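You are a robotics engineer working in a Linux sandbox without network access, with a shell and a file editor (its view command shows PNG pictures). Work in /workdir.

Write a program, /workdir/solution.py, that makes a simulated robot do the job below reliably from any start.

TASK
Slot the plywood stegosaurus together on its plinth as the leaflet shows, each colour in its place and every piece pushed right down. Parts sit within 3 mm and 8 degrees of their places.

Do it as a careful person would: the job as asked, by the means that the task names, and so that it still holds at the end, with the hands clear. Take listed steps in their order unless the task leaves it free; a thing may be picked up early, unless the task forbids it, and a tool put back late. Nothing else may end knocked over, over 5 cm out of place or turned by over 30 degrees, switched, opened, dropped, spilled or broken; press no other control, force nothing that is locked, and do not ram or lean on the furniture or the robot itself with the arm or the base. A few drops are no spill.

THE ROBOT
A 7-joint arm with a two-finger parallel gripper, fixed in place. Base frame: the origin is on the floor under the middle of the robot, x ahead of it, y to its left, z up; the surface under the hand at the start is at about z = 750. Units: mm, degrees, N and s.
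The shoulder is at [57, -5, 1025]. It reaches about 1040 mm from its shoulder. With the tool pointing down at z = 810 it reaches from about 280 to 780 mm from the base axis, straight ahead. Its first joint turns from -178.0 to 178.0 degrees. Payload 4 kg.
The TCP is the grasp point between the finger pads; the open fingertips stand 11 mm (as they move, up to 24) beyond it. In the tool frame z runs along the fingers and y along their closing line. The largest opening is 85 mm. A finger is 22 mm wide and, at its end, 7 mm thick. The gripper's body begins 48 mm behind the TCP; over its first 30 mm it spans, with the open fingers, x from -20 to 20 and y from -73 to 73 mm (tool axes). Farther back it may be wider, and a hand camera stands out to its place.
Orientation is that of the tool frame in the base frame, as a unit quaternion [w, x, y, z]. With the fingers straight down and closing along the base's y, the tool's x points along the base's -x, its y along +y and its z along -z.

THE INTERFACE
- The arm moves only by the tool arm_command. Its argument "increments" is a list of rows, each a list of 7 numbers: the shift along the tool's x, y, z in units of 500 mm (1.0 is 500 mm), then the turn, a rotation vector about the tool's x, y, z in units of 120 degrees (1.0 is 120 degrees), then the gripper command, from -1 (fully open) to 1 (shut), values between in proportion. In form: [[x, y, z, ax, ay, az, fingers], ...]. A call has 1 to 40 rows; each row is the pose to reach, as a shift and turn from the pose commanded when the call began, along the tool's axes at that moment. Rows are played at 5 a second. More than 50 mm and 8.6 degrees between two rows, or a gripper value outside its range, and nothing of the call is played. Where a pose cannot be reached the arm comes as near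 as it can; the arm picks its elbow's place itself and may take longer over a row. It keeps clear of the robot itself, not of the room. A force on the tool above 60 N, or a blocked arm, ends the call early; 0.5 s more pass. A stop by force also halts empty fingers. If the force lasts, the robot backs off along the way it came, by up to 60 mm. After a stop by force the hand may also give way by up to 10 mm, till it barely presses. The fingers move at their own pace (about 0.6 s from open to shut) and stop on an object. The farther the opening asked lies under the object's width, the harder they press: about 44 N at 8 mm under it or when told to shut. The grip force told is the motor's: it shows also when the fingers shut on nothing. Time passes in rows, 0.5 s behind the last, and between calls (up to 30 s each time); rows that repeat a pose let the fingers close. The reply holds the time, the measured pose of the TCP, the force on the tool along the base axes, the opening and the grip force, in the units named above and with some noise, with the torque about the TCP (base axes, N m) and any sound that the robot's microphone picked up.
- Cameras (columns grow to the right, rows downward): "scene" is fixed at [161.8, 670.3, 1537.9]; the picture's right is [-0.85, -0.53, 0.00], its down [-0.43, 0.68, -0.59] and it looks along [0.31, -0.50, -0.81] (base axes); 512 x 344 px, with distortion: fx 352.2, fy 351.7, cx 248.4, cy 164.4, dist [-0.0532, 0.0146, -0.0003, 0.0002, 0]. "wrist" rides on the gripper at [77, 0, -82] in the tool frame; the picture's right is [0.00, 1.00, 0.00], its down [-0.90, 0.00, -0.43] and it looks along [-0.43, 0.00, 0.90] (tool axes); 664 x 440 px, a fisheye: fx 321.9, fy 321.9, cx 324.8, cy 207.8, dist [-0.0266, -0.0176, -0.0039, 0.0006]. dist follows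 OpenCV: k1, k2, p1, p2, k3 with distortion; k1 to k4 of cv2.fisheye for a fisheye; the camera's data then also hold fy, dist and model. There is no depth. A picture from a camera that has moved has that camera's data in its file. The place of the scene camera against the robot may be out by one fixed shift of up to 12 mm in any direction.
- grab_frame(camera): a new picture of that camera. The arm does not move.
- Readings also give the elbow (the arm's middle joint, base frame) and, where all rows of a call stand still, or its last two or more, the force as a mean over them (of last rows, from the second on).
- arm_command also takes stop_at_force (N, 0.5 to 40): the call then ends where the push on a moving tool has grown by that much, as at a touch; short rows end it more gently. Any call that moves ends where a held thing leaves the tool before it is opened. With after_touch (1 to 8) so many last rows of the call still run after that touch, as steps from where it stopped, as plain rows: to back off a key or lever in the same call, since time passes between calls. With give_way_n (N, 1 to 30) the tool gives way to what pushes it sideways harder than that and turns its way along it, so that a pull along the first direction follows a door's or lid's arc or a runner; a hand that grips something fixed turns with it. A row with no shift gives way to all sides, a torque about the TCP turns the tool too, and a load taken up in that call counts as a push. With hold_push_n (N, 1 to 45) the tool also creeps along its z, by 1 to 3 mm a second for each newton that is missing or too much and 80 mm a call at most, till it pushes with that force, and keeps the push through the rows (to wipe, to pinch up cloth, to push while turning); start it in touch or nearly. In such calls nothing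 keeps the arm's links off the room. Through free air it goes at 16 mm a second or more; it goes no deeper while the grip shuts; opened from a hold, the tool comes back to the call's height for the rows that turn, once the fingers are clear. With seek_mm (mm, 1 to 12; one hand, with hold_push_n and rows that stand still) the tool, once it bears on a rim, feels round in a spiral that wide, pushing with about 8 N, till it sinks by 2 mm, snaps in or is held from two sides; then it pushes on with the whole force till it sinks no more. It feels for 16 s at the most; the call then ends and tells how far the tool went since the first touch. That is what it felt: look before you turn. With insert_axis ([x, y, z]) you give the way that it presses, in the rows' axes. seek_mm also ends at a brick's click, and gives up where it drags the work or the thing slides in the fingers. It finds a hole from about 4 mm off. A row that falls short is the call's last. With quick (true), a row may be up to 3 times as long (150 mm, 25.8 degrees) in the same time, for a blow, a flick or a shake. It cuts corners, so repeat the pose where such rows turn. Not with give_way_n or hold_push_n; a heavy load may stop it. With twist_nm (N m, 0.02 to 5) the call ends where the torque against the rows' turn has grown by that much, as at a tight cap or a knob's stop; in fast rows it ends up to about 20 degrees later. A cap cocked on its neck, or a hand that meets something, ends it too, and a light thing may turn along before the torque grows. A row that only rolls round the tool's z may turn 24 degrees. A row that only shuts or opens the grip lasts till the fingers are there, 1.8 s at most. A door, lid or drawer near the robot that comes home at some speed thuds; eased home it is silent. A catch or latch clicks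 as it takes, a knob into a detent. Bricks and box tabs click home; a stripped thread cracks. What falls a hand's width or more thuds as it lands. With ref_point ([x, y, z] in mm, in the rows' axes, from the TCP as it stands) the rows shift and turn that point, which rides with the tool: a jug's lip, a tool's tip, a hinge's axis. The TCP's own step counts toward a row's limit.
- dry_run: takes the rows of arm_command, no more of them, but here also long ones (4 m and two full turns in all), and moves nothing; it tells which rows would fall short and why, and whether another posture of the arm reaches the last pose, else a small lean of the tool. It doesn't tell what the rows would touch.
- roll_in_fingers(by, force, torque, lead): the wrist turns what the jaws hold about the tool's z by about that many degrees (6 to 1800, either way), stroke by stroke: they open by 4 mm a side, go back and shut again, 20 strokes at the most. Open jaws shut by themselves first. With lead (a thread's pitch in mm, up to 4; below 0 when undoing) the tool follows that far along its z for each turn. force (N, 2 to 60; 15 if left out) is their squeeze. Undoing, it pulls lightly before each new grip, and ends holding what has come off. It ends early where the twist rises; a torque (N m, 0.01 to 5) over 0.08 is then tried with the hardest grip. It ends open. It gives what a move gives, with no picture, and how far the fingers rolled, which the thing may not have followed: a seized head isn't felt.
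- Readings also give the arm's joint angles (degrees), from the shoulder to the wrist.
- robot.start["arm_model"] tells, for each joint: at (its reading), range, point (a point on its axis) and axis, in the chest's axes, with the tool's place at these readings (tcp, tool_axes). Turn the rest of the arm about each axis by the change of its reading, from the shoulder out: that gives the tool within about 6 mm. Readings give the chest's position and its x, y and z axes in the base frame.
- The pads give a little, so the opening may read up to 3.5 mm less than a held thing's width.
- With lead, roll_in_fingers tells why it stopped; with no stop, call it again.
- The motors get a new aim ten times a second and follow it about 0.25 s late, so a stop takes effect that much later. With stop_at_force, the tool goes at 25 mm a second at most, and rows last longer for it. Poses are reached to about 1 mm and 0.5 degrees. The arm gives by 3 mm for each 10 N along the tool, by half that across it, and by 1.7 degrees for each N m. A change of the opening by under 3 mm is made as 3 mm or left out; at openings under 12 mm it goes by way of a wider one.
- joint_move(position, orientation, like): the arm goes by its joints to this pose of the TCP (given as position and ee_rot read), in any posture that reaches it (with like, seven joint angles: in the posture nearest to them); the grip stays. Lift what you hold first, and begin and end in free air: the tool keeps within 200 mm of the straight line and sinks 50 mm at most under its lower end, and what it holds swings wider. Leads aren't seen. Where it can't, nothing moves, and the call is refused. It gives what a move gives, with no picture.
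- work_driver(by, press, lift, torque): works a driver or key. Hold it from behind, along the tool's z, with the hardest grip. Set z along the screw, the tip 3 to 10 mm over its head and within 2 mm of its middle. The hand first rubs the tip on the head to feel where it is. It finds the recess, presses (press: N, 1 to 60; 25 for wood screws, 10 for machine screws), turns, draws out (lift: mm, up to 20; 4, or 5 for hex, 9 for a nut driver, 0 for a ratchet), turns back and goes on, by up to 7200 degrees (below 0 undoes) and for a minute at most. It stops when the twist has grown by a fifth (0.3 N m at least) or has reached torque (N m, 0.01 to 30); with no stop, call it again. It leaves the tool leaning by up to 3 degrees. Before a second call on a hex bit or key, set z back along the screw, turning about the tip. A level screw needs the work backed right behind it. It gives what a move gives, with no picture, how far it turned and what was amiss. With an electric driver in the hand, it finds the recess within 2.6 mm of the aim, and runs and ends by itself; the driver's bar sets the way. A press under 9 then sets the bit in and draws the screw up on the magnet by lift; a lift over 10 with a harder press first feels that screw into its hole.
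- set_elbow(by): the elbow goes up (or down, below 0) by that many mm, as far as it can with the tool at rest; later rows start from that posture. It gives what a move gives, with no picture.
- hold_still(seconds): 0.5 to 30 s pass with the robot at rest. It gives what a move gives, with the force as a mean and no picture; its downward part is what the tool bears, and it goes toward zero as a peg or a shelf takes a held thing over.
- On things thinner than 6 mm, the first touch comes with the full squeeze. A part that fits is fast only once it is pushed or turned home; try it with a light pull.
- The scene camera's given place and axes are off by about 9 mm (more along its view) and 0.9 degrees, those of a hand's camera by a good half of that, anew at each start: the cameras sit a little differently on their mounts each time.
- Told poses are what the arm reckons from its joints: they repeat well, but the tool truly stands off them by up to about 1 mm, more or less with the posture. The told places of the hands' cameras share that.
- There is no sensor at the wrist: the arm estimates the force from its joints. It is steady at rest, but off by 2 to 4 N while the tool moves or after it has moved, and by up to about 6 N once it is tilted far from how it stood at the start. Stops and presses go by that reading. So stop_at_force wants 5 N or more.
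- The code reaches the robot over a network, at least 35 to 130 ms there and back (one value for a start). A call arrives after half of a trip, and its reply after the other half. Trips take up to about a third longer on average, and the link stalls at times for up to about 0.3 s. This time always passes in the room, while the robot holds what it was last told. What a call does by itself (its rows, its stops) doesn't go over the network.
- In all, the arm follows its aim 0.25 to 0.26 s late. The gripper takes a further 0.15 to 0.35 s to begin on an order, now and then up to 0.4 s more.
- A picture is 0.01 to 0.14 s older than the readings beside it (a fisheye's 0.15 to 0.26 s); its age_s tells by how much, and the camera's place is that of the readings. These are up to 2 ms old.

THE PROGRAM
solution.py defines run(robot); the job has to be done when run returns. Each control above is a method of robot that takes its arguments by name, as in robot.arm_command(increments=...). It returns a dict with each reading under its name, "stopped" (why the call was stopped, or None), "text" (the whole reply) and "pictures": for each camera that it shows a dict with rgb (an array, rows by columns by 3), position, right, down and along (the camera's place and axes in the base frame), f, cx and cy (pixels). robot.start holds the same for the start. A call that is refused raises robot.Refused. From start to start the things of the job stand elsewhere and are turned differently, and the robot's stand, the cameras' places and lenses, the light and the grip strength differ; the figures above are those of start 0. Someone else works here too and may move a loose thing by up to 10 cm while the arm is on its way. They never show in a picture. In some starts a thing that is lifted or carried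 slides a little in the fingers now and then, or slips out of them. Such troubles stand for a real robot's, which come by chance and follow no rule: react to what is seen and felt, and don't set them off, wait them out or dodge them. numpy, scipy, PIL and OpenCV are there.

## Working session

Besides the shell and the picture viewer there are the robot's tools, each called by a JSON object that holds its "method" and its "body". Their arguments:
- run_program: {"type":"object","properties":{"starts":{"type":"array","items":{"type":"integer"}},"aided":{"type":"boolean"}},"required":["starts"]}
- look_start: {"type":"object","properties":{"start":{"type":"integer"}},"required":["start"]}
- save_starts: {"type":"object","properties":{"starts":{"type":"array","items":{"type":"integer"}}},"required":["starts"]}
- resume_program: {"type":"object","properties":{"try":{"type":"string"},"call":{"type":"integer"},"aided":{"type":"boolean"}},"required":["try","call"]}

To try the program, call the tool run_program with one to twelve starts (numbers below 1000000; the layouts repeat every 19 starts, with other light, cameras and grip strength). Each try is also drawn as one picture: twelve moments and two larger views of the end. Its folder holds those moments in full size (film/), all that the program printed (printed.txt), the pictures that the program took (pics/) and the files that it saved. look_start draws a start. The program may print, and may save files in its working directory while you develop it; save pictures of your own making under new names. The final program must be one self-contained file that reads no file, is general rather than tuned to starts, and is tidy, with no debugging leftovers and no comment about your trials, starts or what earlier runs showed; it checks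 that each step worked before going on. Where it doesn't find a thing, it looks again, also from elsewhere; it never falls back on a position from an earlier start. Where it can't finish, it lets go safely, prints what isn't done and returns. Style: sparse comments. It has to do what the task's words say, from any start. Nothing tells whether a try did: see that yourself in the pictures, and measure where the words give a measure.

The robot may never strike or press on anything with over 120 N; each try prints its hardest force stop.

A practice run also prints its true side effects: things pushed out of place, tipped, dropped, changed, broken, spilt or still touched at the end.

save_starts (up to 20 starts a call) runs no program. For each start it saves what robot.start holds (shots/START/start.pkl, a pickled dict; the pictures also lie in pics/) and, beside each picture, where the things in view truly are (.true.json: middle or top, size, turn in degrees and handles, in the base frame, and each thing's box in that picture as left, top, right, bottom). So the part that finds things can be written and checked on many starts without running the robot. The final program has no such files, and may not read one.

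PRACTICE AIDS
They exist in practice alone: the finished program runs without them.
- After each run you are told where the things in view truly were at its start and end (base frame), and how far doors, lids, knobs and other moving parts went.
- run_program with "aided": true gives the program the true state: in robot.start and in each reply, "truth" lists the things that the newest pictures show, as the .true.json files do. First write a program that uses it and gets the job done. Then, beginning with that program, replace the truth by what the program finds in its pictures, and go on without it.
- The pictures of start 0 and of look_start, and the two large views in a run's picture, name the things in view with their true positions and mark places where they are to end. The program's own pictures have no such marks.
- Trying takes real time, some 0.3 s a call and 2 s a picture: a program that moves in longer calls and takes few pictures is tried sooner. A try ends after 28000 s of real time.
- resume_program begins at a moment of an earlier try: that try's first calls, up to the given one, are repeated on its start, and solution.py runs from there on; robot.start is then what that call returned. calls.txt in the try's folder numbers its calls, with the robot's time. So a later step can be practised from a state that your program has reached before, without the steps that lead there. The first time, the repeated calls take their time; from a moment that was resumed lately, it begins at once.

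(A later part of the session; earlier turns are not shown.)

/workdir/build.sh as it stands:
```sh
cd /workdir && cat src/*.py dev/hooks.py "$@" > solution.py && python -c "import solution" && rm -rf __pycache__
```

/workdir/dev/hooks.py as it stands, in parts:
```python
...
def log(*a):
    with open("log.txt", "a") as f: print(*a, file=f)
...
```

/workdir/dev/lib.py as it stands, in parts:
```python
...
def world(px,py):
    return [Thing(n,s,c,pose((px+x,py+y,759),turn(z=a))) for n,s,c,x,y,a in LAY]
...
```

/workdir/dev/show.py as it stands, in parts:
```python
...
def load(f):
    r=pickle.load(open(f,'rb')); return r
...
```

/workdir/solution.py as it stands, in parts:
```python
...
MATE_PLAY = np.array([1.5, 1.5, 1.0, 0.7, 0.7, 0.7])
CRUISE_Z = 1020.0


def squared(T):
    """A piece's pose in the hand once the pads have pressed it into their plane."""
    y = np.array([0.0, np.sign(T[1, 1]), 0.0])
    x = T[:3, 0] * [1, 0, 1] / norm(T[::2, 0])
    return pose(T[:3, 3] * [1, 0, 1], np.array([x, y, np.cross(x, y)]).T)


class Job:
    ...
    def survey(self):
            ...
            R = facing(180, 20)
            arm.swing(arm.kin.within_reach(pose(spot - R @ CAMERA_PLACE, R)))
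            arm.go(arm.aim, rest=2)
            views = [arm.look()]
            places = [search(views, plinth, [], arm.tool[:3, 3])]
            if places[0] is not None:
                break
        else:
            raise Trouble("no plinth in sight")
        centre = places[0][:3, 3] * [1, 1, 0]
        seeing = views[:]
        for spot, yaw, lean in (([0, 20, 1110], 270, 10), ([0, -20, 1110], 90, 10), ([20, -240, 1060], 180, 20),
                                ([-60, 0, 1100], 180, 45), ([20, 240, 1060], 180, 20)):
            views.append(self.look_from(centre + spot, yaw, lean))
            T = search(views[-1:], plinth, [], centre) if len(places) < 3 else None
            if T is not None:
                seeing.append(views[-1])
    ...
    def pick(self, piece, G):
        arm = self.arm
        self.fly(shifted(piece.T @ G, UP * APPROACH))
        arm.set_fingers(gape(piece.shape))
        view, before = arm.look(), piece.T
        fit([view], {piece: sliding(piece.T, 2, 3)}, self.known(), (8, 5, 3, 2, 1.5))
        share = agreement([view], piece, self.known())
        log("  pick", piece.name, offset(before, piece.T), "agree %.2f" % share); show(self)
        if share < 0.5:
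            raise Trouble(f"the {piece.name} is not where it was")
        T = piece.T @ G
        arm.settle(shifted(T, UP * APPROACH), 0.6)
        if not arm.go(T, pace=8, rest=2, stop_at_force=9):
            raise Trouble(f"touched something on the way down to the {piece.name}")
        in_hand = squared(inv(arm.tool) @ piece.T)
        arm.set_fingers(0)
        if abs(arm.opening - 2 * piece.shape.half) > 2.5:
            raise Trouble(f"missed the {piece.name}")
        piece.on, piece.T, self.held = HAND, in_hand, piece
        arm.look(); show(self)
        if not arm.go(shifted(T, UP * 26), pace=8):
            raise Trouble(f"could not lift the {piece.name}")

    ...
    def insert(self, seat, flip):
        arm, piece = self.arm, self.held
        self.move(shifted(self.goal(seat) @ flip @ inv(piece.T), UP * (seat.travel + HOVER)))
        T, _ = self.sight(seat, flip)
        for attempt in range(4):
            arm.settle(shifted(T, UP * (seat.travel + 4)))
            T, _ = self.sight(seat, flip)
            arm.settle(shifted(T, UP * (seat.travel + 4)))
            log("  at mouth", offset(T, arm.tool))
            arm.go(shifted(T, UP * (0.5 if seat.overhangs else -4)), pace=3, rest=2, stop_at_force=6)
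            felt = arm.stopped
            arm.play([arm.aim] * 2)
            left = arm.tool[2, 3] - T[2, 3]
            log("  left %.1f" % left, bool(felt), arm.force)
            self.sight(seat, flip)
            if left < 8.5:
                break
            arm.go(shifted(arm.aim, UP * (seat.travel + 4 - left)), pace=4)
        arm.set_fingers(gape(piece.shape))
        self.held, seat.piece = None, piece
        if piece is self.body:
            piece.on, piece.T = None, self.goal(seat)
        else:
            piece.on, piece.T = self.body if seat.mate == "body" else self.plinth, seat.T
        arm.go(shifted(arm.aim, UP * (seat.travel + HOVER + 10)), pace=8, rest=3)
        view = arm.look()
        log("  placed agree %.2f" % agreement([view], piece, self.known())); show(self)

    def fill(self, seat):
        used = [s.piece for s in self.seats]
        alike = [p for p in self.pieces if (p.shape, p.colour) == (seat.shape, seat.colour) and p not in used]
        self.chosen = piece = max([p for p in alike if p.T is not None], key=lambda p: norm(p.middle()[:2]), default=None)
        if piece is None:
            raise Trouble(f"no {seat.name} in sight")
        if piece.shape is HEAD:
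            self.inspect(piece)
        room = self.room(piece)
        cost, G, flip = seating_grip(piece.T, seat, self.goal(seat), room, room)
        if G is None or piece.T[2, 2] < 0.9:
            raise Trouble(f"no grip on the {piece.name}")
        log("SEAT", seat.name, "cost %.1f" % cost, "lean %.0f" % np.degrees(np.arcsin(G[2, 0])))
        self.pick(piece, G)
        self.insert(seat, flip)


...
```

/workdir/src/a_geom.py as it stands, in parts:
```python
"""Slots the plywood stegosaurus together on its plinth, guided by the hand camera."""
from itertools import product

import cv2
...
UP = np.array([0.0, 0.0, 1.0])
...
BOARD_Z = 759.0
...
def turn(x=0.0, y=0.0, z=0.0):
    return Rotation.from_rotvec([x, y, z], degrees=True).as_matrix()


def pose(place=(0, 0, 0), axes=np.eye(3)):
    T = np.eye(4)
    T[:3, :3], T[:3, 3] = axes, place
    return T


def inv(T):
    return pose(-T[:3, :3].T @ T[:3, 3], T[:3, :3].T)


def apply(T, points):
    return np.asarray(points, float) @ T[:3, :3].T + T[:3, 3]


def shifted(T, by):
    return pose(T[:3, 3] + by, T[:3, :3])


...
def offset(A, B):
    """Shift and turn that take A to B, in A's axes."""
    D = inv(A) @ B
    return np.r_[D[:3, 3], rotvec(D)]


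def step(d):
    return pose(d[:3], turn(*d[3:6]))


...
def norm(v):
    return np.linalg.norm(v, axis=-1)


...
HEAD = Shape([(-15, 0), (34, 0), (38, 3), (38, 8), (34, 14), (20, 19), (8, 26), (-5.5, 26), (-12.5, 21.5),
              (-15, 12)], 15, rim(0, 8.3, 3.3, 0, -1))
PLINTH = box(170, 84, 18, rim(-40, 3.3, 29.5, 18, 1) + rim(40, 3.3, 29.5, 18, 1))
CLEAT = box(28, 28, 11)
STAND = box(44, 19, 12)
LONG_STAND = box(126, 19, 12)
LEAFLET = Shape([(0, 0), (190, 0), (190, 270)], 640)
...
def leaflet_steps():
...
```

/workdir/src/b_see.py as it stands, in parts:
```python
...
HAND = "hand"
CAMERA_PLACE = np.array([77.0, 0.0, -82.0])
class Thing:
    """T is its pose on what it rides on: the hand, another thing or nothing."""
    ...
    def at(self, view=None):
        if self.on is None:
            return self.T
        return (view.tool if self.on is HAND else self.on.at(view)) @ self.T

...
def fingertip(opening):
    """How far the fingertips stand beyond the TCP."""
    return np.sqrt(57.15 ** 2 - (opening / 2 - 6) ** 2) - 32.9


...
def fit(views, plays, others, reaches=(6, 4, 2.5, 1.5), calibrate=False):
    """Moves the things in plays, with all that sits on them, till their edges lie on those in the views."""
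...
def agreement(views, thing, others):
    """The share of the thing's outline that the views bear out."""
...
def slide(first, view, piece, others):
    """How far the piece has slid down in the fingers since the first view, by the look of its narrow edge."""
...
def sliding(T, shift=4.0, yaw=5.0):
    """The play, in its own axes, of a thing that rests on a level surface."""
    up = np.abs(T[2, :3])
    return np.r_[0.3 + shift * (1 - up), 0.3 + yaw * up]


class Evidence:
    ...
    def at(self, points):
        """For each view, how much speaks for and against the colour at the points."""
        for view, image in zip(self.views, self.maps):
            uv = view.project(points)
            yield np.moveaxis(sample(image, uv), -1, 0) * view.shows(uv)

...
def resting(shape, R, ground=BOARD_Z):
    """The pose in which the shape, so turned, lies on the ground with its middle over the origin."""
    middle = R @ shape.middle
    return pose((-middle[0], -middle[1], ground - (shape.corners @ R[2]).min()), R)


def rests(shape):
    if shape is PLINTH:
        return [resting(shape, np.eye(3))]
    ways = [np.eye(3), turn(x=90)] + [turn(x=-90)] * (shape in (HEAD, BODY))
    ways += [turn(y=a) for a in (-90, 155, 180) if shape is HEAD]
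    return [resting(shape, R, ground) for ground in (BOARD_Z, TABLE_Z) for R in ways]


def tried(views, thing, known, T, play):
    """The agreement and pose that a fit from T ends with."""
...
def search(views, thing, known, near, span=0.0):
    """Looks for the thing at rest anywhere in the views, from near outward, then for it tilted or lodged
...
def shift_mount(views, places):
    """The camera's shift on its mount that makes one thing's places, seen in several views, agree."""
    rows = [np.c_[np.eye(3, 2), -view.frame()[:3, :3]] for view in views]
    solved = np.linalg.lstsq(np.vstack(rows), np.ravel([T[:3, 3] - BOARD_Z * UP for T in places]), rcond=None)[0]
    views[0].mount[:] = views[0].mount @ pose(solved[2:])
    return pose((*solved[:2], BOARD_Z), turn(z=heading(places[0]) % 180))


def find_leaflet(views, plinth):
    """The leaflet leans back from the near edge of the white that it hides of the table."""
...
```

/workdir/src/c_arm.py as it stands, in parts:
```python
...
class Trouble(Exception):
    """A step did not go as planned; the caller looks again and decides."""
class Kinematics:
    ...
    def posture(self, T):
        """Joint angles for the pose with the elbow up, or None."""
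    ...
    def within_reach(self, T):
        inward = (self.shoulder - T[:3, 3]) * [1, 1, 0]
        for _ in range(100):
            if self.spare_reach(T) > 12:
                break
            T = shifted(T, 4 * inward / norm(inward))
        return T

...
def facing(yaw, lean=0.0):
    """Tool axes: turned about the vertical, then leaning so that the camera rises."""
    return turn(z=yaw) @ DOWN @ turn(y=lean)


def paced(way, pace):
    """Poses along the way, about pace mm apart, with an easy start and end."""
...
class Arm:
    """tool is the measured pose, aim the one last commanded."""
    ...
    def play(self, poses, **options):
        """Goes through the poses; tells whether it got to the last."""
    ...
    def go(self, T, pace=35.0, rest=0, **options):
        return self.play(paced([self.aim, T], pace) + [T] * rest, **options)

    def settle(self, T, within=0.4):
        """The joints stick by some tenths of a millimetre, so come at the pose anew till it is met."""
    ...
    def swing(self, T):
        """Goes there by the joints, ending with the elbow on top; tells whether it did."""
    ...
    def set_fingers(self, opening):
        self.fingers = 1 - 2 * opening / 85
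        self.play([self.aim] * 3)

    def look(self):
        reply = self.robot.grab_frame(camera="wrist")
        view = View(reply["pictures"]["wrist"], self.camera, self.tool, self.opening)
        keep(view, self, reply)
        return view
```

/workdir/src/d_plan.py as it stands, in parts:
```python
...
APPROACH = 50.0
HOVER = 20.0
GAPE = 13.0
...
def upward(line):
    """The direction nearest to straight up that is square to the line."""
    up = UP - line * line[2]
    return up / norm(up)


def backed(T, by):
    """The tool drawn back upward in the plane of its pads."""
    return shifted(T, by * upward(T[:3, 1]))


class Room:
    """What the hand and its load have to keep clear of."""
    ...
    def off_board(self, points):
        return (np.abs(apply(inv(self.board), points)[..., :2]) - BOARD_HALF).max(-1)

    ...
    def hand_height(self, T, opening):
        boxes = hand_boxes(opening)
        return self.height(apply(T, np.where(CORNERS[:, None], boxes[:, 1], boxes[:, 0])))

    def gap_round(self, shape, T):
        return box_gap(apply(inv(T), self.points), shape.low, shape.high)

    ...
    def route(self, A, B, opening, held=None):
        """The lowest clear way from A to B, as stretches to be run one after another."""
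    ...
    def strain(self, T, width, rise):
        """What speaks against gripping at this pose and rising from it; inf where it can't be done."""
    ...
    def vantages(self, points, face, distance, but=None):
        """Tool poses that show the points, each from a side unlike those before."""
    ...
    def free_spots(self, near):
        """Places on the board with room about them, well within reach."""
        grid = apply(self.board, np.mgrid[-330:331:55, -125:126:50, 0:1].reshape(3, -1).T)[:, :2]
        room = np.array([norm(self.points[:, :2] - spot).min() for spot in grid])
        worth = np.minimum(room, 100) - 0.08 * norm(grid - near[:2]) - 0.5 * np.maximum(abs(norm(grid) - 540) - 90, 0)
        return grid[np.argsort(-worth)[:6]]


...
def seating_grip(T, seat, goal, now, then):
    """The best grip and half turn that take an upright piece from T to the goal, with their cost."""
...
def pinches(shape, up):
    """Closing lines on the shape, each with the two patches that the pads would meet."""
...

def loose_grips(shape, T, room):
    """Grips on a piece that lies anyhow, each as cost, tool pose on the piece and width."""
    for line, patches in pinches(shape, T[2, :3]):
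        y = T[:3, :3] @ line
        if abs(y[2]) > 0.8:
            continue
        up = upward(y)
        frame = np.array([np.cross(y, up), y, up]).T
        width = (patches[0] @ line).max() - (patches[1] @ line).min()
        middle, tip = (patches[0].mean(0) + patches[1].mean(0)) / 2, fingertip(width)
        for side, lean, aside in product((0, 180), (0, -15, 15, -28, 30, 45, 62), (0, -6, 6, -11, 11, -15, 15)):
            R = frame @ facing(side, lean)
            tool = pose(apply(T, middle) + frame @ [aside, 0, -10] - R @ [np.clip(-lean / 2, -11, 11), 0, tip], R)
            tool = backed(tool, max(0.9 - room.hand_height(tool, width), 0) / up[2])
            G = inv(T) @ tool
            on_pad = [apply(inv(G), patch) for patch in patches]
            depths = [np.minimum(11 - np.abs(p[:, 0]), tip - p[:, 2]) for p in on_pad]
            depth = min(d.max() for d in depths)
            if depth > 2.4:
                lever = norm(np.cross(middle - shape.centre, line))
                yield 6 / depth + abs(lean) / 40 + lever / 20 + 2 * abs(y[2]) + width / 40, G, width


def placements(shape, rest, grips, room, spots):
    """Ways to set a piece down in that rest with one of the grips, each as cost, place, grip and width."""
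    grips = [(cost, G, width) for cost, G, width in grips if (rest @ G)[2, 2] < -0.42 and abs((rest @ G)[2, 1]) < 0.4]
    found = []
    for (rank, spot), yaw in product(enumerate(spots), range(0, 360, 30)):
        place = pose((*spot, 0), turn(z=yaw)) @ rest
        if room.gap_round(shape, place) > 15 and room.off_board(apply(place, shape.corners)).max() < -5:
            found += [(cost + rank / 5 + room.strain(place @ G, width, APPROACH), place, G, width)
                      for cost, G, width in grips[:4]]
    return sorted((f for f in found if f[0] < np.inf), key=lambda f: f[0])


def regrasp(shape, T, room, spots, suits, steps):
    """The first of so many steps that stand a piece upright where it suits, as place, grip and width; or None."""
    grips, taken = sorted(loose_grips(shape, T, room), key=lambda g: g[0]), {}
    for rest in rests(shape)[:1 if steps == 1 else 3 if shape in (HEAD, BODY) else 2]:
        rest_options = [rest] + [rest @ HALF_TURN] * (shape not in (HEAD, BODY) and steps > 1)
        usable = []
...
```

```bash
cd /workdir; python - <<'EOF'
p='src/d_plan.py'; s=open(p).read()
a=s.index("def loose_grips(")
s=s[:a]+'''def loose_grips(shape, T, room):
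    """Grips on a piece that lies anyhow, each as cost, tool pose on the piece and width; the best first."""
    grips = []
    for line, patches in pinches(shape, T[2, :3]):
        y = T[:3, :3] @ line
        if abs(y[2]) > 0.8:
            continue
        up = upward(y)
        frame = np.array([np.cross(y, up), y, up]).T
        width = (patches[0] @ line).max() - (patches[1] @ line).min()
        middle, tip = (patches[0].mean(0) + patches[1].mean(0)) / 2, fingertip(width)
        cost = norm(np.cross(middle - shape.centre, line)) / 20 + 2 * abs(y[2]) + width / 40
        for side, lean, aside, deep in product((0, 180), (0, -15, 15, -28, 30, 45, 62),
                                               (0, -6, 6, -11, 11, -15, 15), (10, 2)):
            R = frame @ facing(side, lean)
            tool = pose(apply(T, middle) + frame @ [aside, 0, -deep] - R @ [np.clip(-lean / 2, -11, 11), 0, tip], R)
            G = inv(T) @ backed(tool, max(0.9 - room.hand_height(tool, width), 0) / up[2])
            on_pads = [apply(inv(G), patch) for patch in patches]
            depth = min(np.minimum(11 - np.abs(p[:, 0]), tip - p[:, 2]).max() for p in on_pads)
            if depth > 2.4:
                grips.append((cost + 6 / depth + abs(lean) / 40, G, width))
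    return sorted(grips, key=lambda g: g[0])


def placements(shape, T, grips, R, room, spots):
    """Ways to take a piece from T and set it down so turned: cost, place, grip and width; the best first."""
    rest, usable, found = resting(shape, R), {}, []
    for cost, G, width in grips:
        tool, kind = shifted(rest @ G, [*spots[0], 0]), G[:3, :3].round(2).tobytes()
        if kind not in usable and tool[2, 2] < -0.42 and abs(tool[2, 1]) < 0.3 and room.hand_height(tool, width) > 0.6:
            cost += 0 if T is None else room.strain(T @ G, width, APPROACH)
            if cost < np.inf:
                usable[kind] = cost, G, width
    for (rank, spot), yaw in product(enumerate(spots), range(0, 360, 30)):
        place = pose((*spot, 0), turn(z=yaw)) @ rest
        if room.gap_round(shape, place) > 15 and room.off_board(apply(place, shape.corners)).max() < -5:
            found += [(cost + rank / 4 + room.strain(place @ G, width, APPROACH), place, G, width)
                      for cost, G, width in sorted(usable.values(), key=lambda g: g[0])[:3]]
    return sorted((f for f in found if f[0] < np.inf), key=lambda f: f[0])


def regrasp(shape, T, room, spots, seating_cost, steps=2):
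    """The first of at most so many steps that stand a piece up for seating: cost, place, grip and width."""
    grips = loose_grips(shape, T, room)
    ways = [(cost + seating_cost(place), place, G, width)
            for cost, place, G, width in placements(shape, T, grips, np.eye(3), room, spots)[:30]]
    best = min(ways + [(np.inf, None, None, None)], key=lambda w: w[0])
    if best[0] == np.inf and steps > 1:
        ways = [w for a in (90, -90) for w in placements(shape, T, grips, turn(x=a), room, spots)]
        for way in sorted(ways, key=lambda w: w[0])[:36:3]:
            if regrasp(shape, way[1], room, [way[1][:2, 3]] + list(spots[:1]), seating_cost, steps - 1)[0] < np.inf:
                return way
    return best
'''
open(p,'w').write(s)
EOF
cat > src/e_job.py <<'EOF'


# ---------------------------------------------------------------- the job

GRIP_PLAY = np.array([0.7, 0.3, 0.15, 0.2, 0.3, 0.2])
MATE_PLAY = np.array([1.5, 1.5, 1.0, 0.7, 0.7, 0.7])
SEAT_PLAY = np.array([1.5, 1.5, 1.5, 3.0, 3.0, 3.0])
NUDGES = [(0, 0), (0, 0), (0, 0.6), (0, -0.6), (1.3, 0), (-1.3, 0), (0, 1.3), (0, -1.3)]
CRUISE_Z = 1020.0


class Job:
    def __init__(self, robot):
        self.arm = Arm(robot)
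        self.seats = leaflet_steps()
        self.plinth = Thing("plinth", PLINTH, "wood")
        self.pieces = [Thing(seat.name, seat.shape, seat.colour) for seat in self.seats]
        self.body, self.head = self.pieces[2], self.pieces[-1]
        self.fixtures, self.cleats, self.board = [], [], np.eye(4)
        self.held = self.first_view = self.first_grip = None
        self.width = 0.0

    def known(self, *but):
        return [t for t in [self.plinth] + self.fixtures + self.pieces if t.T is not None and t not in but]

    def room(self, *but, finished=False):
        model = [Thing(s.name, s.shape, s.colour, self.goal(s)) for s in self.seats[:-1] if finished]
        return Room(self.known(self.held, *but) + self.cleats + model, self.board, self.arm.kin)

    def mate(self, seat):
        return self.body if seat.mate == "body" else self.plinth

    def goal(self, seat):
        return self.plinth.T @ (self.seats[2].T if seat.mate == "body" else np.eye(4)) @ seat.T

    # -- getting about

    def follow(self, T):
        arm = self.arm
        for way in self.room().route(arm.aim, T, arm.opening, self.held):
            if not arm.play(paced(way, 30 if self.held else 40) + [way[-1]]):
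                raise Trouble(f"stopped on the way: {arm.stopped or 'out of reach'}")

    def move(self, T, opening=None):
        """Goes there by a clear way. An empty hand flies high up where the elbow has strayed."""
        arm = self.arm
        if opening and opening < arm.opening - 3:
            arm.set_fingers(opening)
        if not self.held and (abs(arm.joints[2]) > 12 or arm.kin.posture(arm.aim) is None):
            here, there = (arm.kin.within_reach(shifted(P, UP * max(CRUISE_Z - P[2, 3], 0))) for P in (arm.aim, T))
            self.follow(here)
            arm.swing(there)
        self.follow(T)
        if opening and abs(opening - arm.opening) > 1.5:
            arm.set_fingers(opening)
        else:
            arm.play([T] * 3)

    def looks(self, poses):
        """Pictures from those of the poses that the arm gets to."""
        for T in poses:
            try:
                self.move(T, 85)
            except Trouble as trouble:
                log("  look skipped", trouble)
                continue
            yield self.arm.look()

    def overview(self, stations, centre=None):
        centre = self.plinth.T[:3, 3] if centre is None else centre
        poses = [pose(centre * [1, 1, 0] + place - facing(yaw, lean) @ CAMERA_PLACE, facing(yaw, lean))
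                 for place, yaw, lean in stations]
        return self.looks(self.arm.kin.within_reach(T) for T in poses)

    def looks_at(self, thing, count, distance=175):
        T, shape = thing.at(), thing.shape
        points = apply(T, shape.points[::len(shape.points) // 60])
        return islice(self.looks(self.room().vantages(points, T[:3, 1], max(distance, 1.7 * shape.radius), thing)), count)

    # -- finding things

    def find_plinth(self):
        """Finds the plinth, and by it how the camera sits on its mount; gives the views."""
        arm, plinth = self.arm, self.plinth
        for view in self.overview([([x, y, 1140], 180, 20) for x, y in ((560, 230), (520, 0), (480, 430), (450, -200))],
                                  np.zeros(3)):
            places = [search([view], plinth, [], arm.tool[:3, 3])]
            if places[0] is not None:
                break
        else:
            raise Trouble("no plinth in sight")
        views, seeing = [view], [view]
        for view in self.overview(STATIONS, places[0][:3, 3]):
            views.append(view)
            T = search([view], plinth, [], places[0][:3, 3]) if len(places) < 3 else None
            if T is not None:
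                seeing.append(view)
                places.append(T)
        plinth.T = shift_mount(seeing, places)
        fit(views, {plinth: sliding(plinth.T)}, [], (8, 6, 4, 2.5), calibrate=True)
        return views

    def survey(self):
        views, plinth = self.find_plinth(), self.plinth
        self.fixtures = find_leaflet(views, plinth)
        for _ in range(2):
            for piece in sorted(self.pieces, key=lambda p: -p.shape.radius):
                if piece.T is None:
                    piece.T = search(views, piece, self.known(), plinth.T[:3, 3])
                    if piece.T is not None and piece.shape is not HEAD and piece.T[2, 2] > 0.9:
                        self.fixtures.append(Thing("stand", LONG_STAND if piece is self.body else STAND, None, piece.T))
            fit(views, {t: sliding(t.T) for t in self.known(*self.fixtures)}, self.known(), (3, 2, 1.5), calibrate=True)
        self.board = plinth.T @ pose((0, 40, 0))
        self.cleats = [Thing("cleat", CLEAT, None, plinth.T @ pose((x, y, 0))) for x in (-80, 80) for y in (-37, 37)]
        log("survey", offset(np.eye(4), self.arm.camera.mount), "missing", [p.name for p in self.pieces if p.T is None]); show(self)

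    def inspect(self, piece):
        """Makes sure of a piece's pose from close by and from several sides."""
        middle, views = piece.middle(), list(self.looks_at(piece, 3))
        piece.T = search(views, piece, self.known(piece), middle, 40 + piece.shape.radius) if views else None
        log("  inspect", piece.name, None if piece.T is None else (piece.middle(), piece.T[2, :3])); show(self)
        return piece.T is not None

    def hunt(self, piece, near):
        """Looks for a piece round about near, then all over the board and beyond."""
        piece.on = piece.T = None
        ground = np.mgrid[-60:61:20, -60:61:20, 0:1].reshape(3, -1).T + [*near[:2], BOARD_Z + 20]
        for views, span in ((islice(self.looks(self.room().vantages(ground, np.zeros(3), 270)), 4), 200),
                            (self.overview(STATIONS), 420), (self.overview(FAR_STATIONS), 520)):
            views = list(views)
            piece.T = search(views, piece, self.known(), near, span) if views else None
            log("  hunt", piece.name, span, None if piece.T is None else (piece.middle(), piece.T[2, :3])); show(self)
            if piece.T is not None and self.inspect(piece):
                return
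        raise Trouble(f"can't find the {piece.name}")

    def sits(self, seat, piece, view):
        """Whether the view shows the piece right down in the seat."""
        mate, others = self.mate(seat), self.known(piece)
        home = mate.T
        fit([view], {mate: MATE_PLAY}, others)
        wanted = mate.T @ seat.T
        share, T = tried([view], piece, others, wanted, SEAT_PLAY)
        mate.T = home
        miss = offset(wanted @ pose(seat.shape.centre), T @ pose(seat.shape.centre))
        log("  sits", seat.name, "%.2f" % share, miss); show(self)
        return share > 0.55 and norm(miss[:3]) < 2.3 and norm(miss[3:]) < 5

    def confirm(self, seat, piece):
        """Takes the piece for seated and looks whether it is."""
        seat.piece = piece
        piece.on, piece.T = (None, self.goal(seat)) if piece is self.body else (self.mate(seat), seat.T)
        if not any(self.sits(seat, piece, view) for view in self.looks_at(piece, 3)):
            seat.piece = None
            self.hunt(piece, piece.middle())

    # -- handling

    def check_hold(self):
        if abs(self.arm.opening - self.width) > 3.6:
            raise Trouble("nothing in the fingers")

    def pick(self, piece, G, width):
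        arm = self.arm
        self.move(backed(piece.T @ G, APPROACH), width + GAPE)
        before = piece.T
        share, piece.T = tried([arm.look()], piece, self.known(piece), piece.T, sliding(piece.T, 2, 3))
        log("  pick", piece.name, offset(before, piece.T), "agree %.2f" % share); show(self)
        if share < 0.45:
            raise Trouble(f"the {piece.name} is not where it was")
        T = piece.T @ G
        arm.settle(backed(T, APPROACH), 0.6)
        if not arm.go(T, pace=8, rest=2, stop_at_force=9) and norm(arm.tool[:3, 3] - T[:3, 3]) > 2:
            raise Trouble(f"touched something on the way down to the {piece.name}")
        miss = offset(arm.tool, T) * [1, 0, 1, 0, 1, 0]
        arm.set_fingers(0)
        self.width = width
        self.check_hold()
        piece.on, piece.T, self.held = HAND, step(miss) @ inv(G), piece
        self.first_view = arm.look()
        fit([self.first_view], {piece: GRIP_PLAY}, self.known())
        log("  grip", offset(step(miss) @ inv(G), piece.T)); show(self)
        self.first_grip = piece.T
        if not arm.go(shifted(T, UP * 26), pace=8):
            raise Trouble(f"could not lift the {piece.name}")

    def sight(self, seat):
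        """Measures in one picture how the held piece has slid and where its mate is, which it gives."""
        self.check_hold()
        piece, mate, view = self.held, self.mate(seat), self.arm.look()
        piece.T = self.first_grip
        slid = slide(self.first_view, view, piece, self.known())
        piece.T = shifted(piece.T, -view.tool[2, :3] * slid * (slid > 1))
        home = mate.T
        fit([view], {mate: MATE_PLAY}, self.known())
        share = agreement([view], mate, self.known())
        log("  sight slid", slid, "mate", offset(home, mate.T), "%.2f" % share); show(self)
        found, mate.T = mate.T, home
        return found, share

    def insert(self, seat, flip):
        arm, piece = self.arm, self.held

        def above(mate, height, nudge=(0, 0)):
            return shifted(mate @ seat.T @ pose((*nudge, 0)) @ flip @ inv(piece.T), UP * height)

        self.move(above(self.mate(seat).T, seat.travel + HOVER))
        mate, _ = self.sight(seat)
        for nudge in NUDGES:
            arm.settle(above(mate, seat.travel + 4, nudge))
            mate, share = self.sight(seat)
            arm.settle(above(mate, seat.travel + 4, nudge))
            # a push on the neck or tail tips the body before it can be felt
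            arm.go(above(mate, 1.0 if seat.overhangs else -2.5, nudge), pace=3, rest=2, stop_at_force=6)
            arm.play([arm.aim] * 2)
            after, still = self.sight(seat)
            left = arm.tool[2, 3] - above(mate, 0)[2, 3]
            tipped = seat.overhangs and (still < share / 2 or norm(apply(after, 80 * UP) - apply(mate, 80 * UP)) > 3)
            log("  left %.1f" % left, "tipped" * int(tipped), nudge, arm.force)
            if left < 5 and not tipped:
                return self.let_go(seat.travel + HOVER)
            arm.go(shifted(arm.aim, UP * max(seat.travel + 5 - left, 4)), pace=4)
        raise Trouble(f"the {piece.name} won't go in")

    def let_go(self, rise):
        arm, piece = self.arm, self.held
        piece.on, piece.T, self.held = None, arm.tool @ piece.T, None
        arm.set_fingers(self.width + GAPE)
        arm.go(backed(arm.aim, rise), pace=8)

    def put_down(self, place):
        arm, piece = self.arm, self.held
        T = place @ inv(piece.T)
        self.move(shifted(T, UP * HOVER))
        for force in (6, 10):
            self.check_hold()
            if arm.tool[2, 3] - T[2, 3] > 2:
                arm.go(shifted(T, UP * -2), pace=3, rest=2, stop_at_force=force)
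        log("  put down", offset(T, arm.tool), arm.force)
        self.let_go(APPROACH)

    def free_hand(self):
        """Sets down what the fingers hold, opens them and draws back."""
        arm, piece = self.arm, self.held
        if piece and abs(arm.opening - self.width) < 3.6:
            room, grips = self.room(), [(0, inv(piece.T), self.width)]
            spots = room.free_spots(arm.tool[:3, 3])
            ways = (way for a in (0, 90, -90) for way in placements(piece.shape, None, grips, turn(x=a), room, spots))
            for way in islice(ways, 3):
                with suppress(Trouble):
                    return self.put_down(way[1])
        if piece:
            return self.let_go(APPROACH)
        if arm.fingers == 1:
            arm.set_fingers(max(arm.opening, self.width) + GAPE)
        arm.go(backed(arm.aim, APPROACH), pace=8)

    # -- the steps

    def seating(self, piece, T, seat, finished=False):
        room = self.room(piece, finished=finished)
        return seating_grip(T, seat, self.goal(seat), room, room)

    def prepare(self, piece, seat, finished=False):
        """Turns and moves a piece till it stands upright where it can be taken for its seat."""
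        for _ in range(3):
            if self.seating(piece, piece.T, seat, finished)[0] < 8:
                return
            room = self.room(piece)
            cost, place, G, width = regrasp(piece.shape, piece.T, room, room.free_spots(piece.middle()),
                                            lambda T: self.seating(piece, T, seat, finished)[0])
            if place is None:
                return
            log("REGRASP", piece.name, "%.1f" % cost, "width %.1f" % width, "to", place[:2, 3], place[2, :3], "lean", np.degrees(np.arcsin([(piece.T @ G)[2, 0], (place @ G)[2, 0]])))
            self.pick(piece, G, width)
            self.put_down(place)
            if not self.inspect(piece):
                self.hunt(piece, place[:3, 3])

    def fill(self, seat, piece):
        self.prepare(piece, seat)
        cost, G, flip = self.seating(piece, piece.T, seat)
        if G is None:
            raise Trouble(f"can't get hold of the {piece.name}")
        log("SEAT", seat.name, "cost %.1f" % cost, "lean %.0f" % np.degrees(np.arcsin(G[2, 0])))
        self.pick(piece, G, 2 * piece.shape.half)
        self.insert(seat, flip)
        self.confirm(seat, piece)

    def recover(self, piece, seat):
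        """Finds out where a piece is after something has gone wrong with it."""
        self.free_hand()
        near = self.arm.tool[:3, 3] if piece.T is None else piece.middle()
        if norm(near[:2] - self.goal(seat)[:2, 3]) < 30 and (seat.mate == "plinth" or self.seats[2].piece):
            self.confirm(seat, piece)
        else:
            self.hunt(piece, near)

    def persist(self, piece, seat, action, done):
        """Repeats the action, looking afresh after each mishap."""
        for _ in range(6):
            try:
                if piece.T is None:
                    self.hunt(piece, self.plinth.middle())
                action()
            except Trouble as trouble:
                print(f"{seat.name}: {trouble}")
                log("TROUBLE", seat.name, trouble)
                self.recover(piece, seat)
            if done():
                return
        raise Trouble(f"gave up on the {seat.name}")

    def complete(self, seat):
        used = [s.piece for s in self.seats]
        alike = [p for p in self.pieces if (p.shape, p.colour) == (seat.shape, seat.colour) and p not in used]
        piece = max(alike, key=lambda p: -1 if p.T is None else norm(p.middle()[:2]))
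        self.persist(piece, seat, lambda: self.fill(seat, piece), lambda: seat.piece)

    def work(self):
        self.survey()
        for piece in self.pieces:
            if piece.T is None or (piece is self.head and not self.inspect(piece)):
                self.hunt(piece, self.plinth.middle())
        # the body's neck may come to stand over the loose head
        self.persist(self.head, self.seats[-1], lambda: self.prepare(self.head, self.seats[-1], True), lambda: True)
        for seat in self.seats:
            self.complete(seat)
        self.audit()

    def audit(self):
        views = list(self.looks_at(self.body, 3))
        for seat in self.seats:
            if not any(self.sits(seat, seat.piece, view) for view in views):
                log("AUDIT doubts", seat.name)


def run(robot):
    job = Job(robot)
    try:
        job.work()
    except Trouble as trouble:
        print(f"stopping: {trouble}")
        log("STOP", trouble)
    print("not done:", [s.name for s in job.seats if not s.piece])
EOF
python - <<'EOF'
p='/workdir/src/e_job.py'; s=open(p).read()
s=s.replace('''CRUISE_Z = 1020.0
''','''CRUISE_Z = 1020.0

# the camera's place from the plinth and its height, then the hand's yaw and lean
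STATIONS = [([0, 20, 1110], 270, 10), ([0, -20, 1110], 90, 10), ([20, -240, 1060], 180, 20),
            ([-60, 0, 1100], 180, 45), ([20, 240, 1060], 180, 20)]
FAR_STATIONS = [([-120, 380, 1100], 180, 15), ([80, 330, 1100], 225, 25), ([-140, 130, 1100], 180, 15),
                ([100, 0, 1130], 180, 25), ([-140, -130, 1100], 180, 15), ([80, -330, 1100], 135, 25),
                ([-120, -380, 1100], 180, 15)]
''')
open(p,'w').write(s)
p='/workdir/src/a_geom.py'; s=open(p).read()
s=s.replace("from itertools import product\n","from contextlib import suppress\nfrom itertools import islice, product\n")
open(p,'w').write(s)
EOF
cat > dev/t_plan.py <<'EOF'
from dev.lib import *
import sys
st=load(glob.glob('/workdir/shots/0/start.pkl')[0])
class R: start=st; Refused=Exception
def show(*a): pass
import dev.lib as L; L.show=show
def mk(px,py,done=0):
    job=Job(R); w=world(px,py); job.plinth.T=w[0].T
    order=[1,2,3,4,5,6,7,8,9,10,11,12]
    for p,i in zip(job.pieces,order):
        p.T=w[i].T; job.fixtures.append(Thing('stand',LONG_STAND if p is job.body else STAND,None,p.T))
    job.head.T=pose((px-135,py+290,759),turn(z=30))
    job.board=job.plinth.T@pose((0,40,0))
    job.cleats=[Thing("cleat", CLEAT, None, job.plinth.T @ pose((x, y, 0))) for x in (-80, 80) for y in (-37, 37)]
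    job.fixtures.append(Thing('leaflet',LEAFLET,None,pose((px+165,py,750))))
    for s,p in list(zip(job.seats,job.pieces))[:done]: p.T=job.goal(s); s.piece=p
    return job
if __name__=='__main__':
  rng=np.random.default_rng(1)
  for k in range(26):
    i=k%13
    if i==2: continue
    px,py=PL[rng.integers(19)]; job=mk(px,py,i); piece,seat=job.pieces[i],job.seats[i]
    room=job.room(piece)
    while True:
        rs=rests(piece.shape); rest=rs[1+rng.integers(len(rs)//2-1)]
        T=pose((px+rng.uniform(-120,100),py+rng.uniform(-320,320),0),turn(z=rng.uniform(0,360)))@rest
        if room.gap_round(piece.shape,T)>0: break
    gap=room.gap_round(piece.shape,T); out=[]; t=time.time()
    for n in range(3):
        if job.seating(piece,T,seat)[0]<8: out.append('OK'); break
        c,place,G,w=regrasp(piece.shape,T,room,room.free_spots(T[:3,3]),lambda P: job.seating(piece,P,seat)[0])
        if place is None: out.append('FAIL'); break
        out.append('c%.1f w%.0f lean %.0f>%.0f up%s'%(c,w,*np.degrees(np.arcsin([(T@G)[2,0],(place@G)[2,0]])),place[2,:3].round().astype(int))); T=place
    print(piece.name,rest[2,:3].round(1),'gap %.0f'%gap,out,'%.1fs'%(time.time()-t),flush=True)
EOF
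ls shots | head -3; python -m dev.t_plan
```

```text
0
1
10
front legs [0. 1. 0.] gap 3 ['c7.5 w58 lean -28>62 up[0 0 1]', 'OK'] 2.1s
back legs [0. 1. 0.] gap 5 ['c7.0 w58 lean -28>62 up[0 0 1]', 'OK'] 1.9s
yellow rib [0. 1. 0.] gap 18 ['c2.6 w47 lean 0>0 up[0 1 0]', 'c6.9 w46 lean -28>62 up[0 0 1]', 'OK'] 13.2s
orange rib [0. 1. 0.] gap 3 ['c2.8 w64 lean -0>0 up[0 1 0]', 'c6.8 w56 lean -28>62 up[0 0 1]', 'OK'] 9.8s
red rib [0. 1. 0.] gap 4 ['c2.8 w59 lean 0>0 up[0 1 0]', 'c5.9 w56 lean -28>62 up[0 0 1]', 'OK'] 10.0s
purple rib [0. 1. 0.] gap 15 ['c8.4 w46 lean -28>62 up[0 0 1]', 'OK'] 4.2s
front pink plate [0. 1. 0.] gap 1 ['c3.9 w43 lean 15>15 up[0 1 0]', 'c8.0 w35 lean -28>62 up[0 0 1]', 'OK'] 12.3s
front blue plate [0. 1. 0.] gap 25 ['c6.3 w35 lean -28>62 up[0 0 1]', 'OK'] 4.0s
back blue plate [0. 1. 0.] gap 30 ['c7.8 w35 lean -28>62 up[0 0 1]', 'OK'] 3.0s
back pink plate [0. 1. 0.] gap 15 ['c8.6 w35 lean -28>62 up[0 0 1]', 'OK'] 1.4s
tail [0. 1. 0.] gap 11 ['c3.8 w56 lean 15>15 up[0 1 0]', 'c6.7 w54 lean -28>62 up[0 0 1]', 'OK'] 9.3s
head [0. 1. 0.] gap 4 ['c2.4 w53 lean 0>0 up[0 1 0]', 'c8.0 w53 lean -28>62 up[0 0 1]', 'OK'] 11.2s
front legs [0. 1. 0.] gap 3 ['c7.6 w58 lean -28>62 up[0 0 1]', 'OK'] 3.4s
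back legs [0. 1. 0.] gap 16 ['c5.1 w58 lean 0>0 up[0 1 0]', 'c8.6 w58 lean -28>62 up[0 0 1]', 'OK'] 9.7s
yellow rib [0. 1. 0.] gap 25 ['c7.8 w46 lean -28>62 up[0 0 1]', 'OK'] 3.7s
orange rib [0. 1. 0.] gap 4 ['c3.4 w64 lean -15>-15 up[0 1 0]', 'c6.9 w56 lean -28>62 up[0 0 1]', 'OK'] 9.4s
red rib [0. 1. 0.] gap 13 ['c2.8 w64 lean 0>0 up[0 1 0]', 'c7.2 w56 lean -28>62 up[0 0 1]', 'OK'] 8.2s
purple rib [0. 1. 0.] gap 5 ['c2.6 w56 lean 0>0 up[0 1 0]', 'c7.6 w46 lean -28>62 up[0 0 1]', 'OK'] 12.2s
front pink plate [0. 1. 0.] gap 15 ['c3.9 w43 lean 15>15 up[0 1 0]', 'c8.5 w35 lean -28>62 up[0 0 1]', 'OK'] 12.5s
front blue plate [0. 1. 0.] gap 9 ['c2.9 w53 lean 0>0 up[0 1 0]', 'c7.2 w35 lean -28>62 up[0 0 1]', 'OK'] 17.5s
back blue plate [0. 1. 0.] gap 17 ['c3.1 w53 lean 0>0 up[0 1 0]', 'c7.6 w35 lean -28>62 up[0 0 1]', 'OK'] 16.3s
back pink plate [0. 1. 0.] gap 20 ['c3.7 w36 lean 0>-0 up[0 1 0]', 'c7.0 w35 lean -28>62 up[0 0 1]', 'OK'] 16.4s
tail [0. 1. 0.] gap 2 ['c2.5 w54 lean 0>0 up[0 1 0]', 'c7.6 w54 lean -28>62 up[0 0 1]', 'OK'] 6.6s
head [-0. -1.  0.] gap 20 ['c1.9 w54 lean 0>0 up[ 0 -1  0]', 'c7.1 w53 lean -28>62 up[0 0 1]', 'OK'] 13.1s
```

```bash
cd /workdir; cat > dev/x_drop.py <<'EOF'


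_drop = dict(rng=None, left=None)
DROPS = 3
_follow = Job.follow
def _dropping(self, T):
    arm = self.arm
    if _drop["rng"] is None:
        _drop["rng"] = np.random.default_rng(int(abs(arm.robot.start["position"][0] * 1000 + arm.robot.start["position"][1] * 10)) + 7)
        _drop["left"] = set(_drop["rng"].choice([0, 1, 3, 4, 5, 6, 7, 8, 9, 10, 11, 12], DROPS, replace=False))
    i = sum(bool(s.piece) for s in self.seats)
    if self.held and i in _drop["left"] and (self.held is not self.head or i == 12):
        _drop["left"].remove(i)
        ways = self.room().route(arm.aim, T, arm.opening, self.held)
        rows = [P for way in ways for P in paced(way, 30)]
        n = int(_drop["rng"].integers(1, len(rows)))
        arm.play(rows[:n])
        arm.fingers = 1 - 2 * (self.width + 8) / 85
        arm.play(rows[n:n + 1] * 3)
        arm.fingers = 1.0
        arm.play([arm.aim] * 3)
        log("DROP", self.held.name, n, len(rows), arm.tool[:3, 3])
        raise Trouble("dropped for practice")
    _follow(self, T)
Job.follow = _dropping
EOF
sh build.sh && echo ok
```

```text
ok
```

{"method": "run_program", "body": {"starts": [4,1], "aided": true}}

```text
start 4: the program ran to its end; ended at 1182 s after 652 calls; force stops 0; side effects: none; picture: runs/012_start4/film.png
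truly, at the start (base frame, mm): leg piece middle [530.0, 435.0, 795.0], turned 0.0 degrees; leg piece middle [530.0, 490.0, 795.0], turned 0.0 degrees; dinosaur body middle [675.0, 242.0, 785.0], turned -90.0 degrees; rib piece middle [530.0, 0.0, 787.0], turned 0.0 degrees; rib piece middle [630.0, 55.0, 791.0], turned 0.0 degrees; rib piece middle [530.0, -55.0, 791.0], turned 0.0 degrees; rib piece middle [530.0, 55.0, 787.0], turned 0.0 degrees; back plate middle [530.0, 545.0, 780.0], turned 0.0 degrees; back plate middle [630.0, 460.0, 785.0], turned -90.0 degrees; back plate middle [630.0, -20.0, 785.0], turned -90.0 degrees; back plate middle [630.0, 540.0, 780.0], turned -90.0 degrees; dinosaur head middle [727.0, 195.0, 757.0], turned 71.0 degrees; tail piece middle [525.0, 110.0, 786.0], turned 0.0 degrees; dinosaur plinth middle [570.0, 245.0, 768.0], turned -90.0 degrees; dinosaur board middle [530.0, 245.0, 760.0], turned -90.0 degrees; dinosaur leaflet middle [874.0, 270.0, 883.0], turned -89.0 degrees
truly, at the end (base frame, mm): leg piece middle [571.0, 205.0, 801.0], turned 1.0 degrees; leg piece middle [569.0, 285.0, 801.0], turned 1.0 degrees; dinosaur body middle [570.0, 232.0, 835.0], turned -89.0 degrees; rib piece middle [569.0, 305.0, 855.0], turned 1.0 degrees; rib piece middle [570.0, 265.0, 859.0], turned 1.0 degrees; rib piece middle [570.0, 225.0, 859.0], turned 1.0 degrees; rib piece middle [571.0, 185.0, 855.0], turned 1.0 degrees; back plate middle [571.0, 185.0, 884.0], turned 91.0 degrees; back plate middle [570.0, 265.0, 897.0], turned -89.0 degrees; back plate middle [570.0, 225.0, 897.0], turned -89.0 degrees; back plate middle [569.0, 305.0, 884.0], turned -89.0 degrees; dinosaur head middle [727.0, 195.0, 757.0], turned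 71.0 degrees; tail piece middle [571.0, 115.0, 850.0], turned 1.0 degrees; dinosaur leaflet middle [874.0, 270.0, 883.0], turned -89.0 degrees; dinosaur plinth middle [570.0, 245.0, 768.0], turned -90.0 degrees; dinosaur board middle [530.0, 245.0, 760.0], turned -90.0 degrees
head: the head is not where it was
head: the head is not where it was
head: the head is not where it was
head: the head is not where it was
head: the head is not where it was
head: the head is not where it was
head: the head is not where it was
stopping: gave up on the head
not done: ['head']

start 1: the program ran to its end; ended at 946 s after 573 calls; force stops 0; side effects: none; picture: runs/012_start1/film.png
truly, at the start (base frame, mm): leg piece middle [580.0, 385.0, 795.0], turned 0.0 degrees; leg piece middle [580.0, 440.0, 795.0], turned 0.0 degrees; dinosaur body middle [725.0, 192.0, 785.0], turned -90.0 degrees; rib piece middle [580.0, -50.0, 787.0], turned 0.0 degrees; rib piece middle [680.0, 5.0, 791.0], turned 0.0 degrees; rib piece middle [580.0, -105.0, 791.0], turned 0.0 degrees; rib piece middle [580.0, 5.0, 787.0], turned 0.0 degrees; back plate middle [580.0, 495.0, 780.0], turned 0.0 degrees; back plate middle [680.0, 410.0, 785.0], turned -90.0 degrees; back plate middle [680.0, -70.0, 785.0], turned -90.0 degrees; back plate middle [680.0, 490.0, 780.0], turned -90.0 degrees; dinosaur head middle [699.0, 288.0, 772.0], turned 96.0 degrees; tail piece middle [575.0, 60.0, 786.0], turned 0.0 degrees; dinosaur board middle [580.0, 195.0, 760.0], turned -90.0 degrees; dinosaur plinth middle [620.0, 195.0, 768.0], turned -90.0 degrees
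truly, at the end (base frame, mm): leg piece middle [621.0, 155.0, 801.0], turned 0.0 degrees; leg piece middle [620.0, 235.0, 801.0], turned 0.0 degrees; dinosaur body middle [621.0, 182.0, 835.0], turned -89.0 degrees; rib piece middle [619.0, 255.0, 855.0], turned 1.0 degrees; rib piece middle [620.0, 215.0, 859.0], turned 1.0 degrees; rib piece middle [621.0, 175.0, 859.0], turned 1.0 degrees; rib piece middle [622.0, 135.0, 855.0], turned 1.0 degrees; back plate middle [622.0, 136.0, 884.0], turned 91.0 degrees; back plate middle [620.0, 215.0, 897.0], turned -89.0 degrees; back plate middle [621.0, 175.0, 897.0], turned -89.0 degrees; back plate middle [619.0, 255.0, 884.0], turned -89.0 degrees; dinosaur head middle [618.0, 340.0, 845.0], turned -89.0 degrees; tail piece middle [623.0, 64.0, 850.0], turned 0.0 degrees; dinosaur board middle [580.0, 195.0, 760.0], turned -90.0 degrees; dinosaur plinth middle [620.0, 195.0, 768.0], turned -90.0 degrees; dinosaur leaflet middle [892.0, 310.0, 883.0], turned -87.0 degrees
not done: []
```

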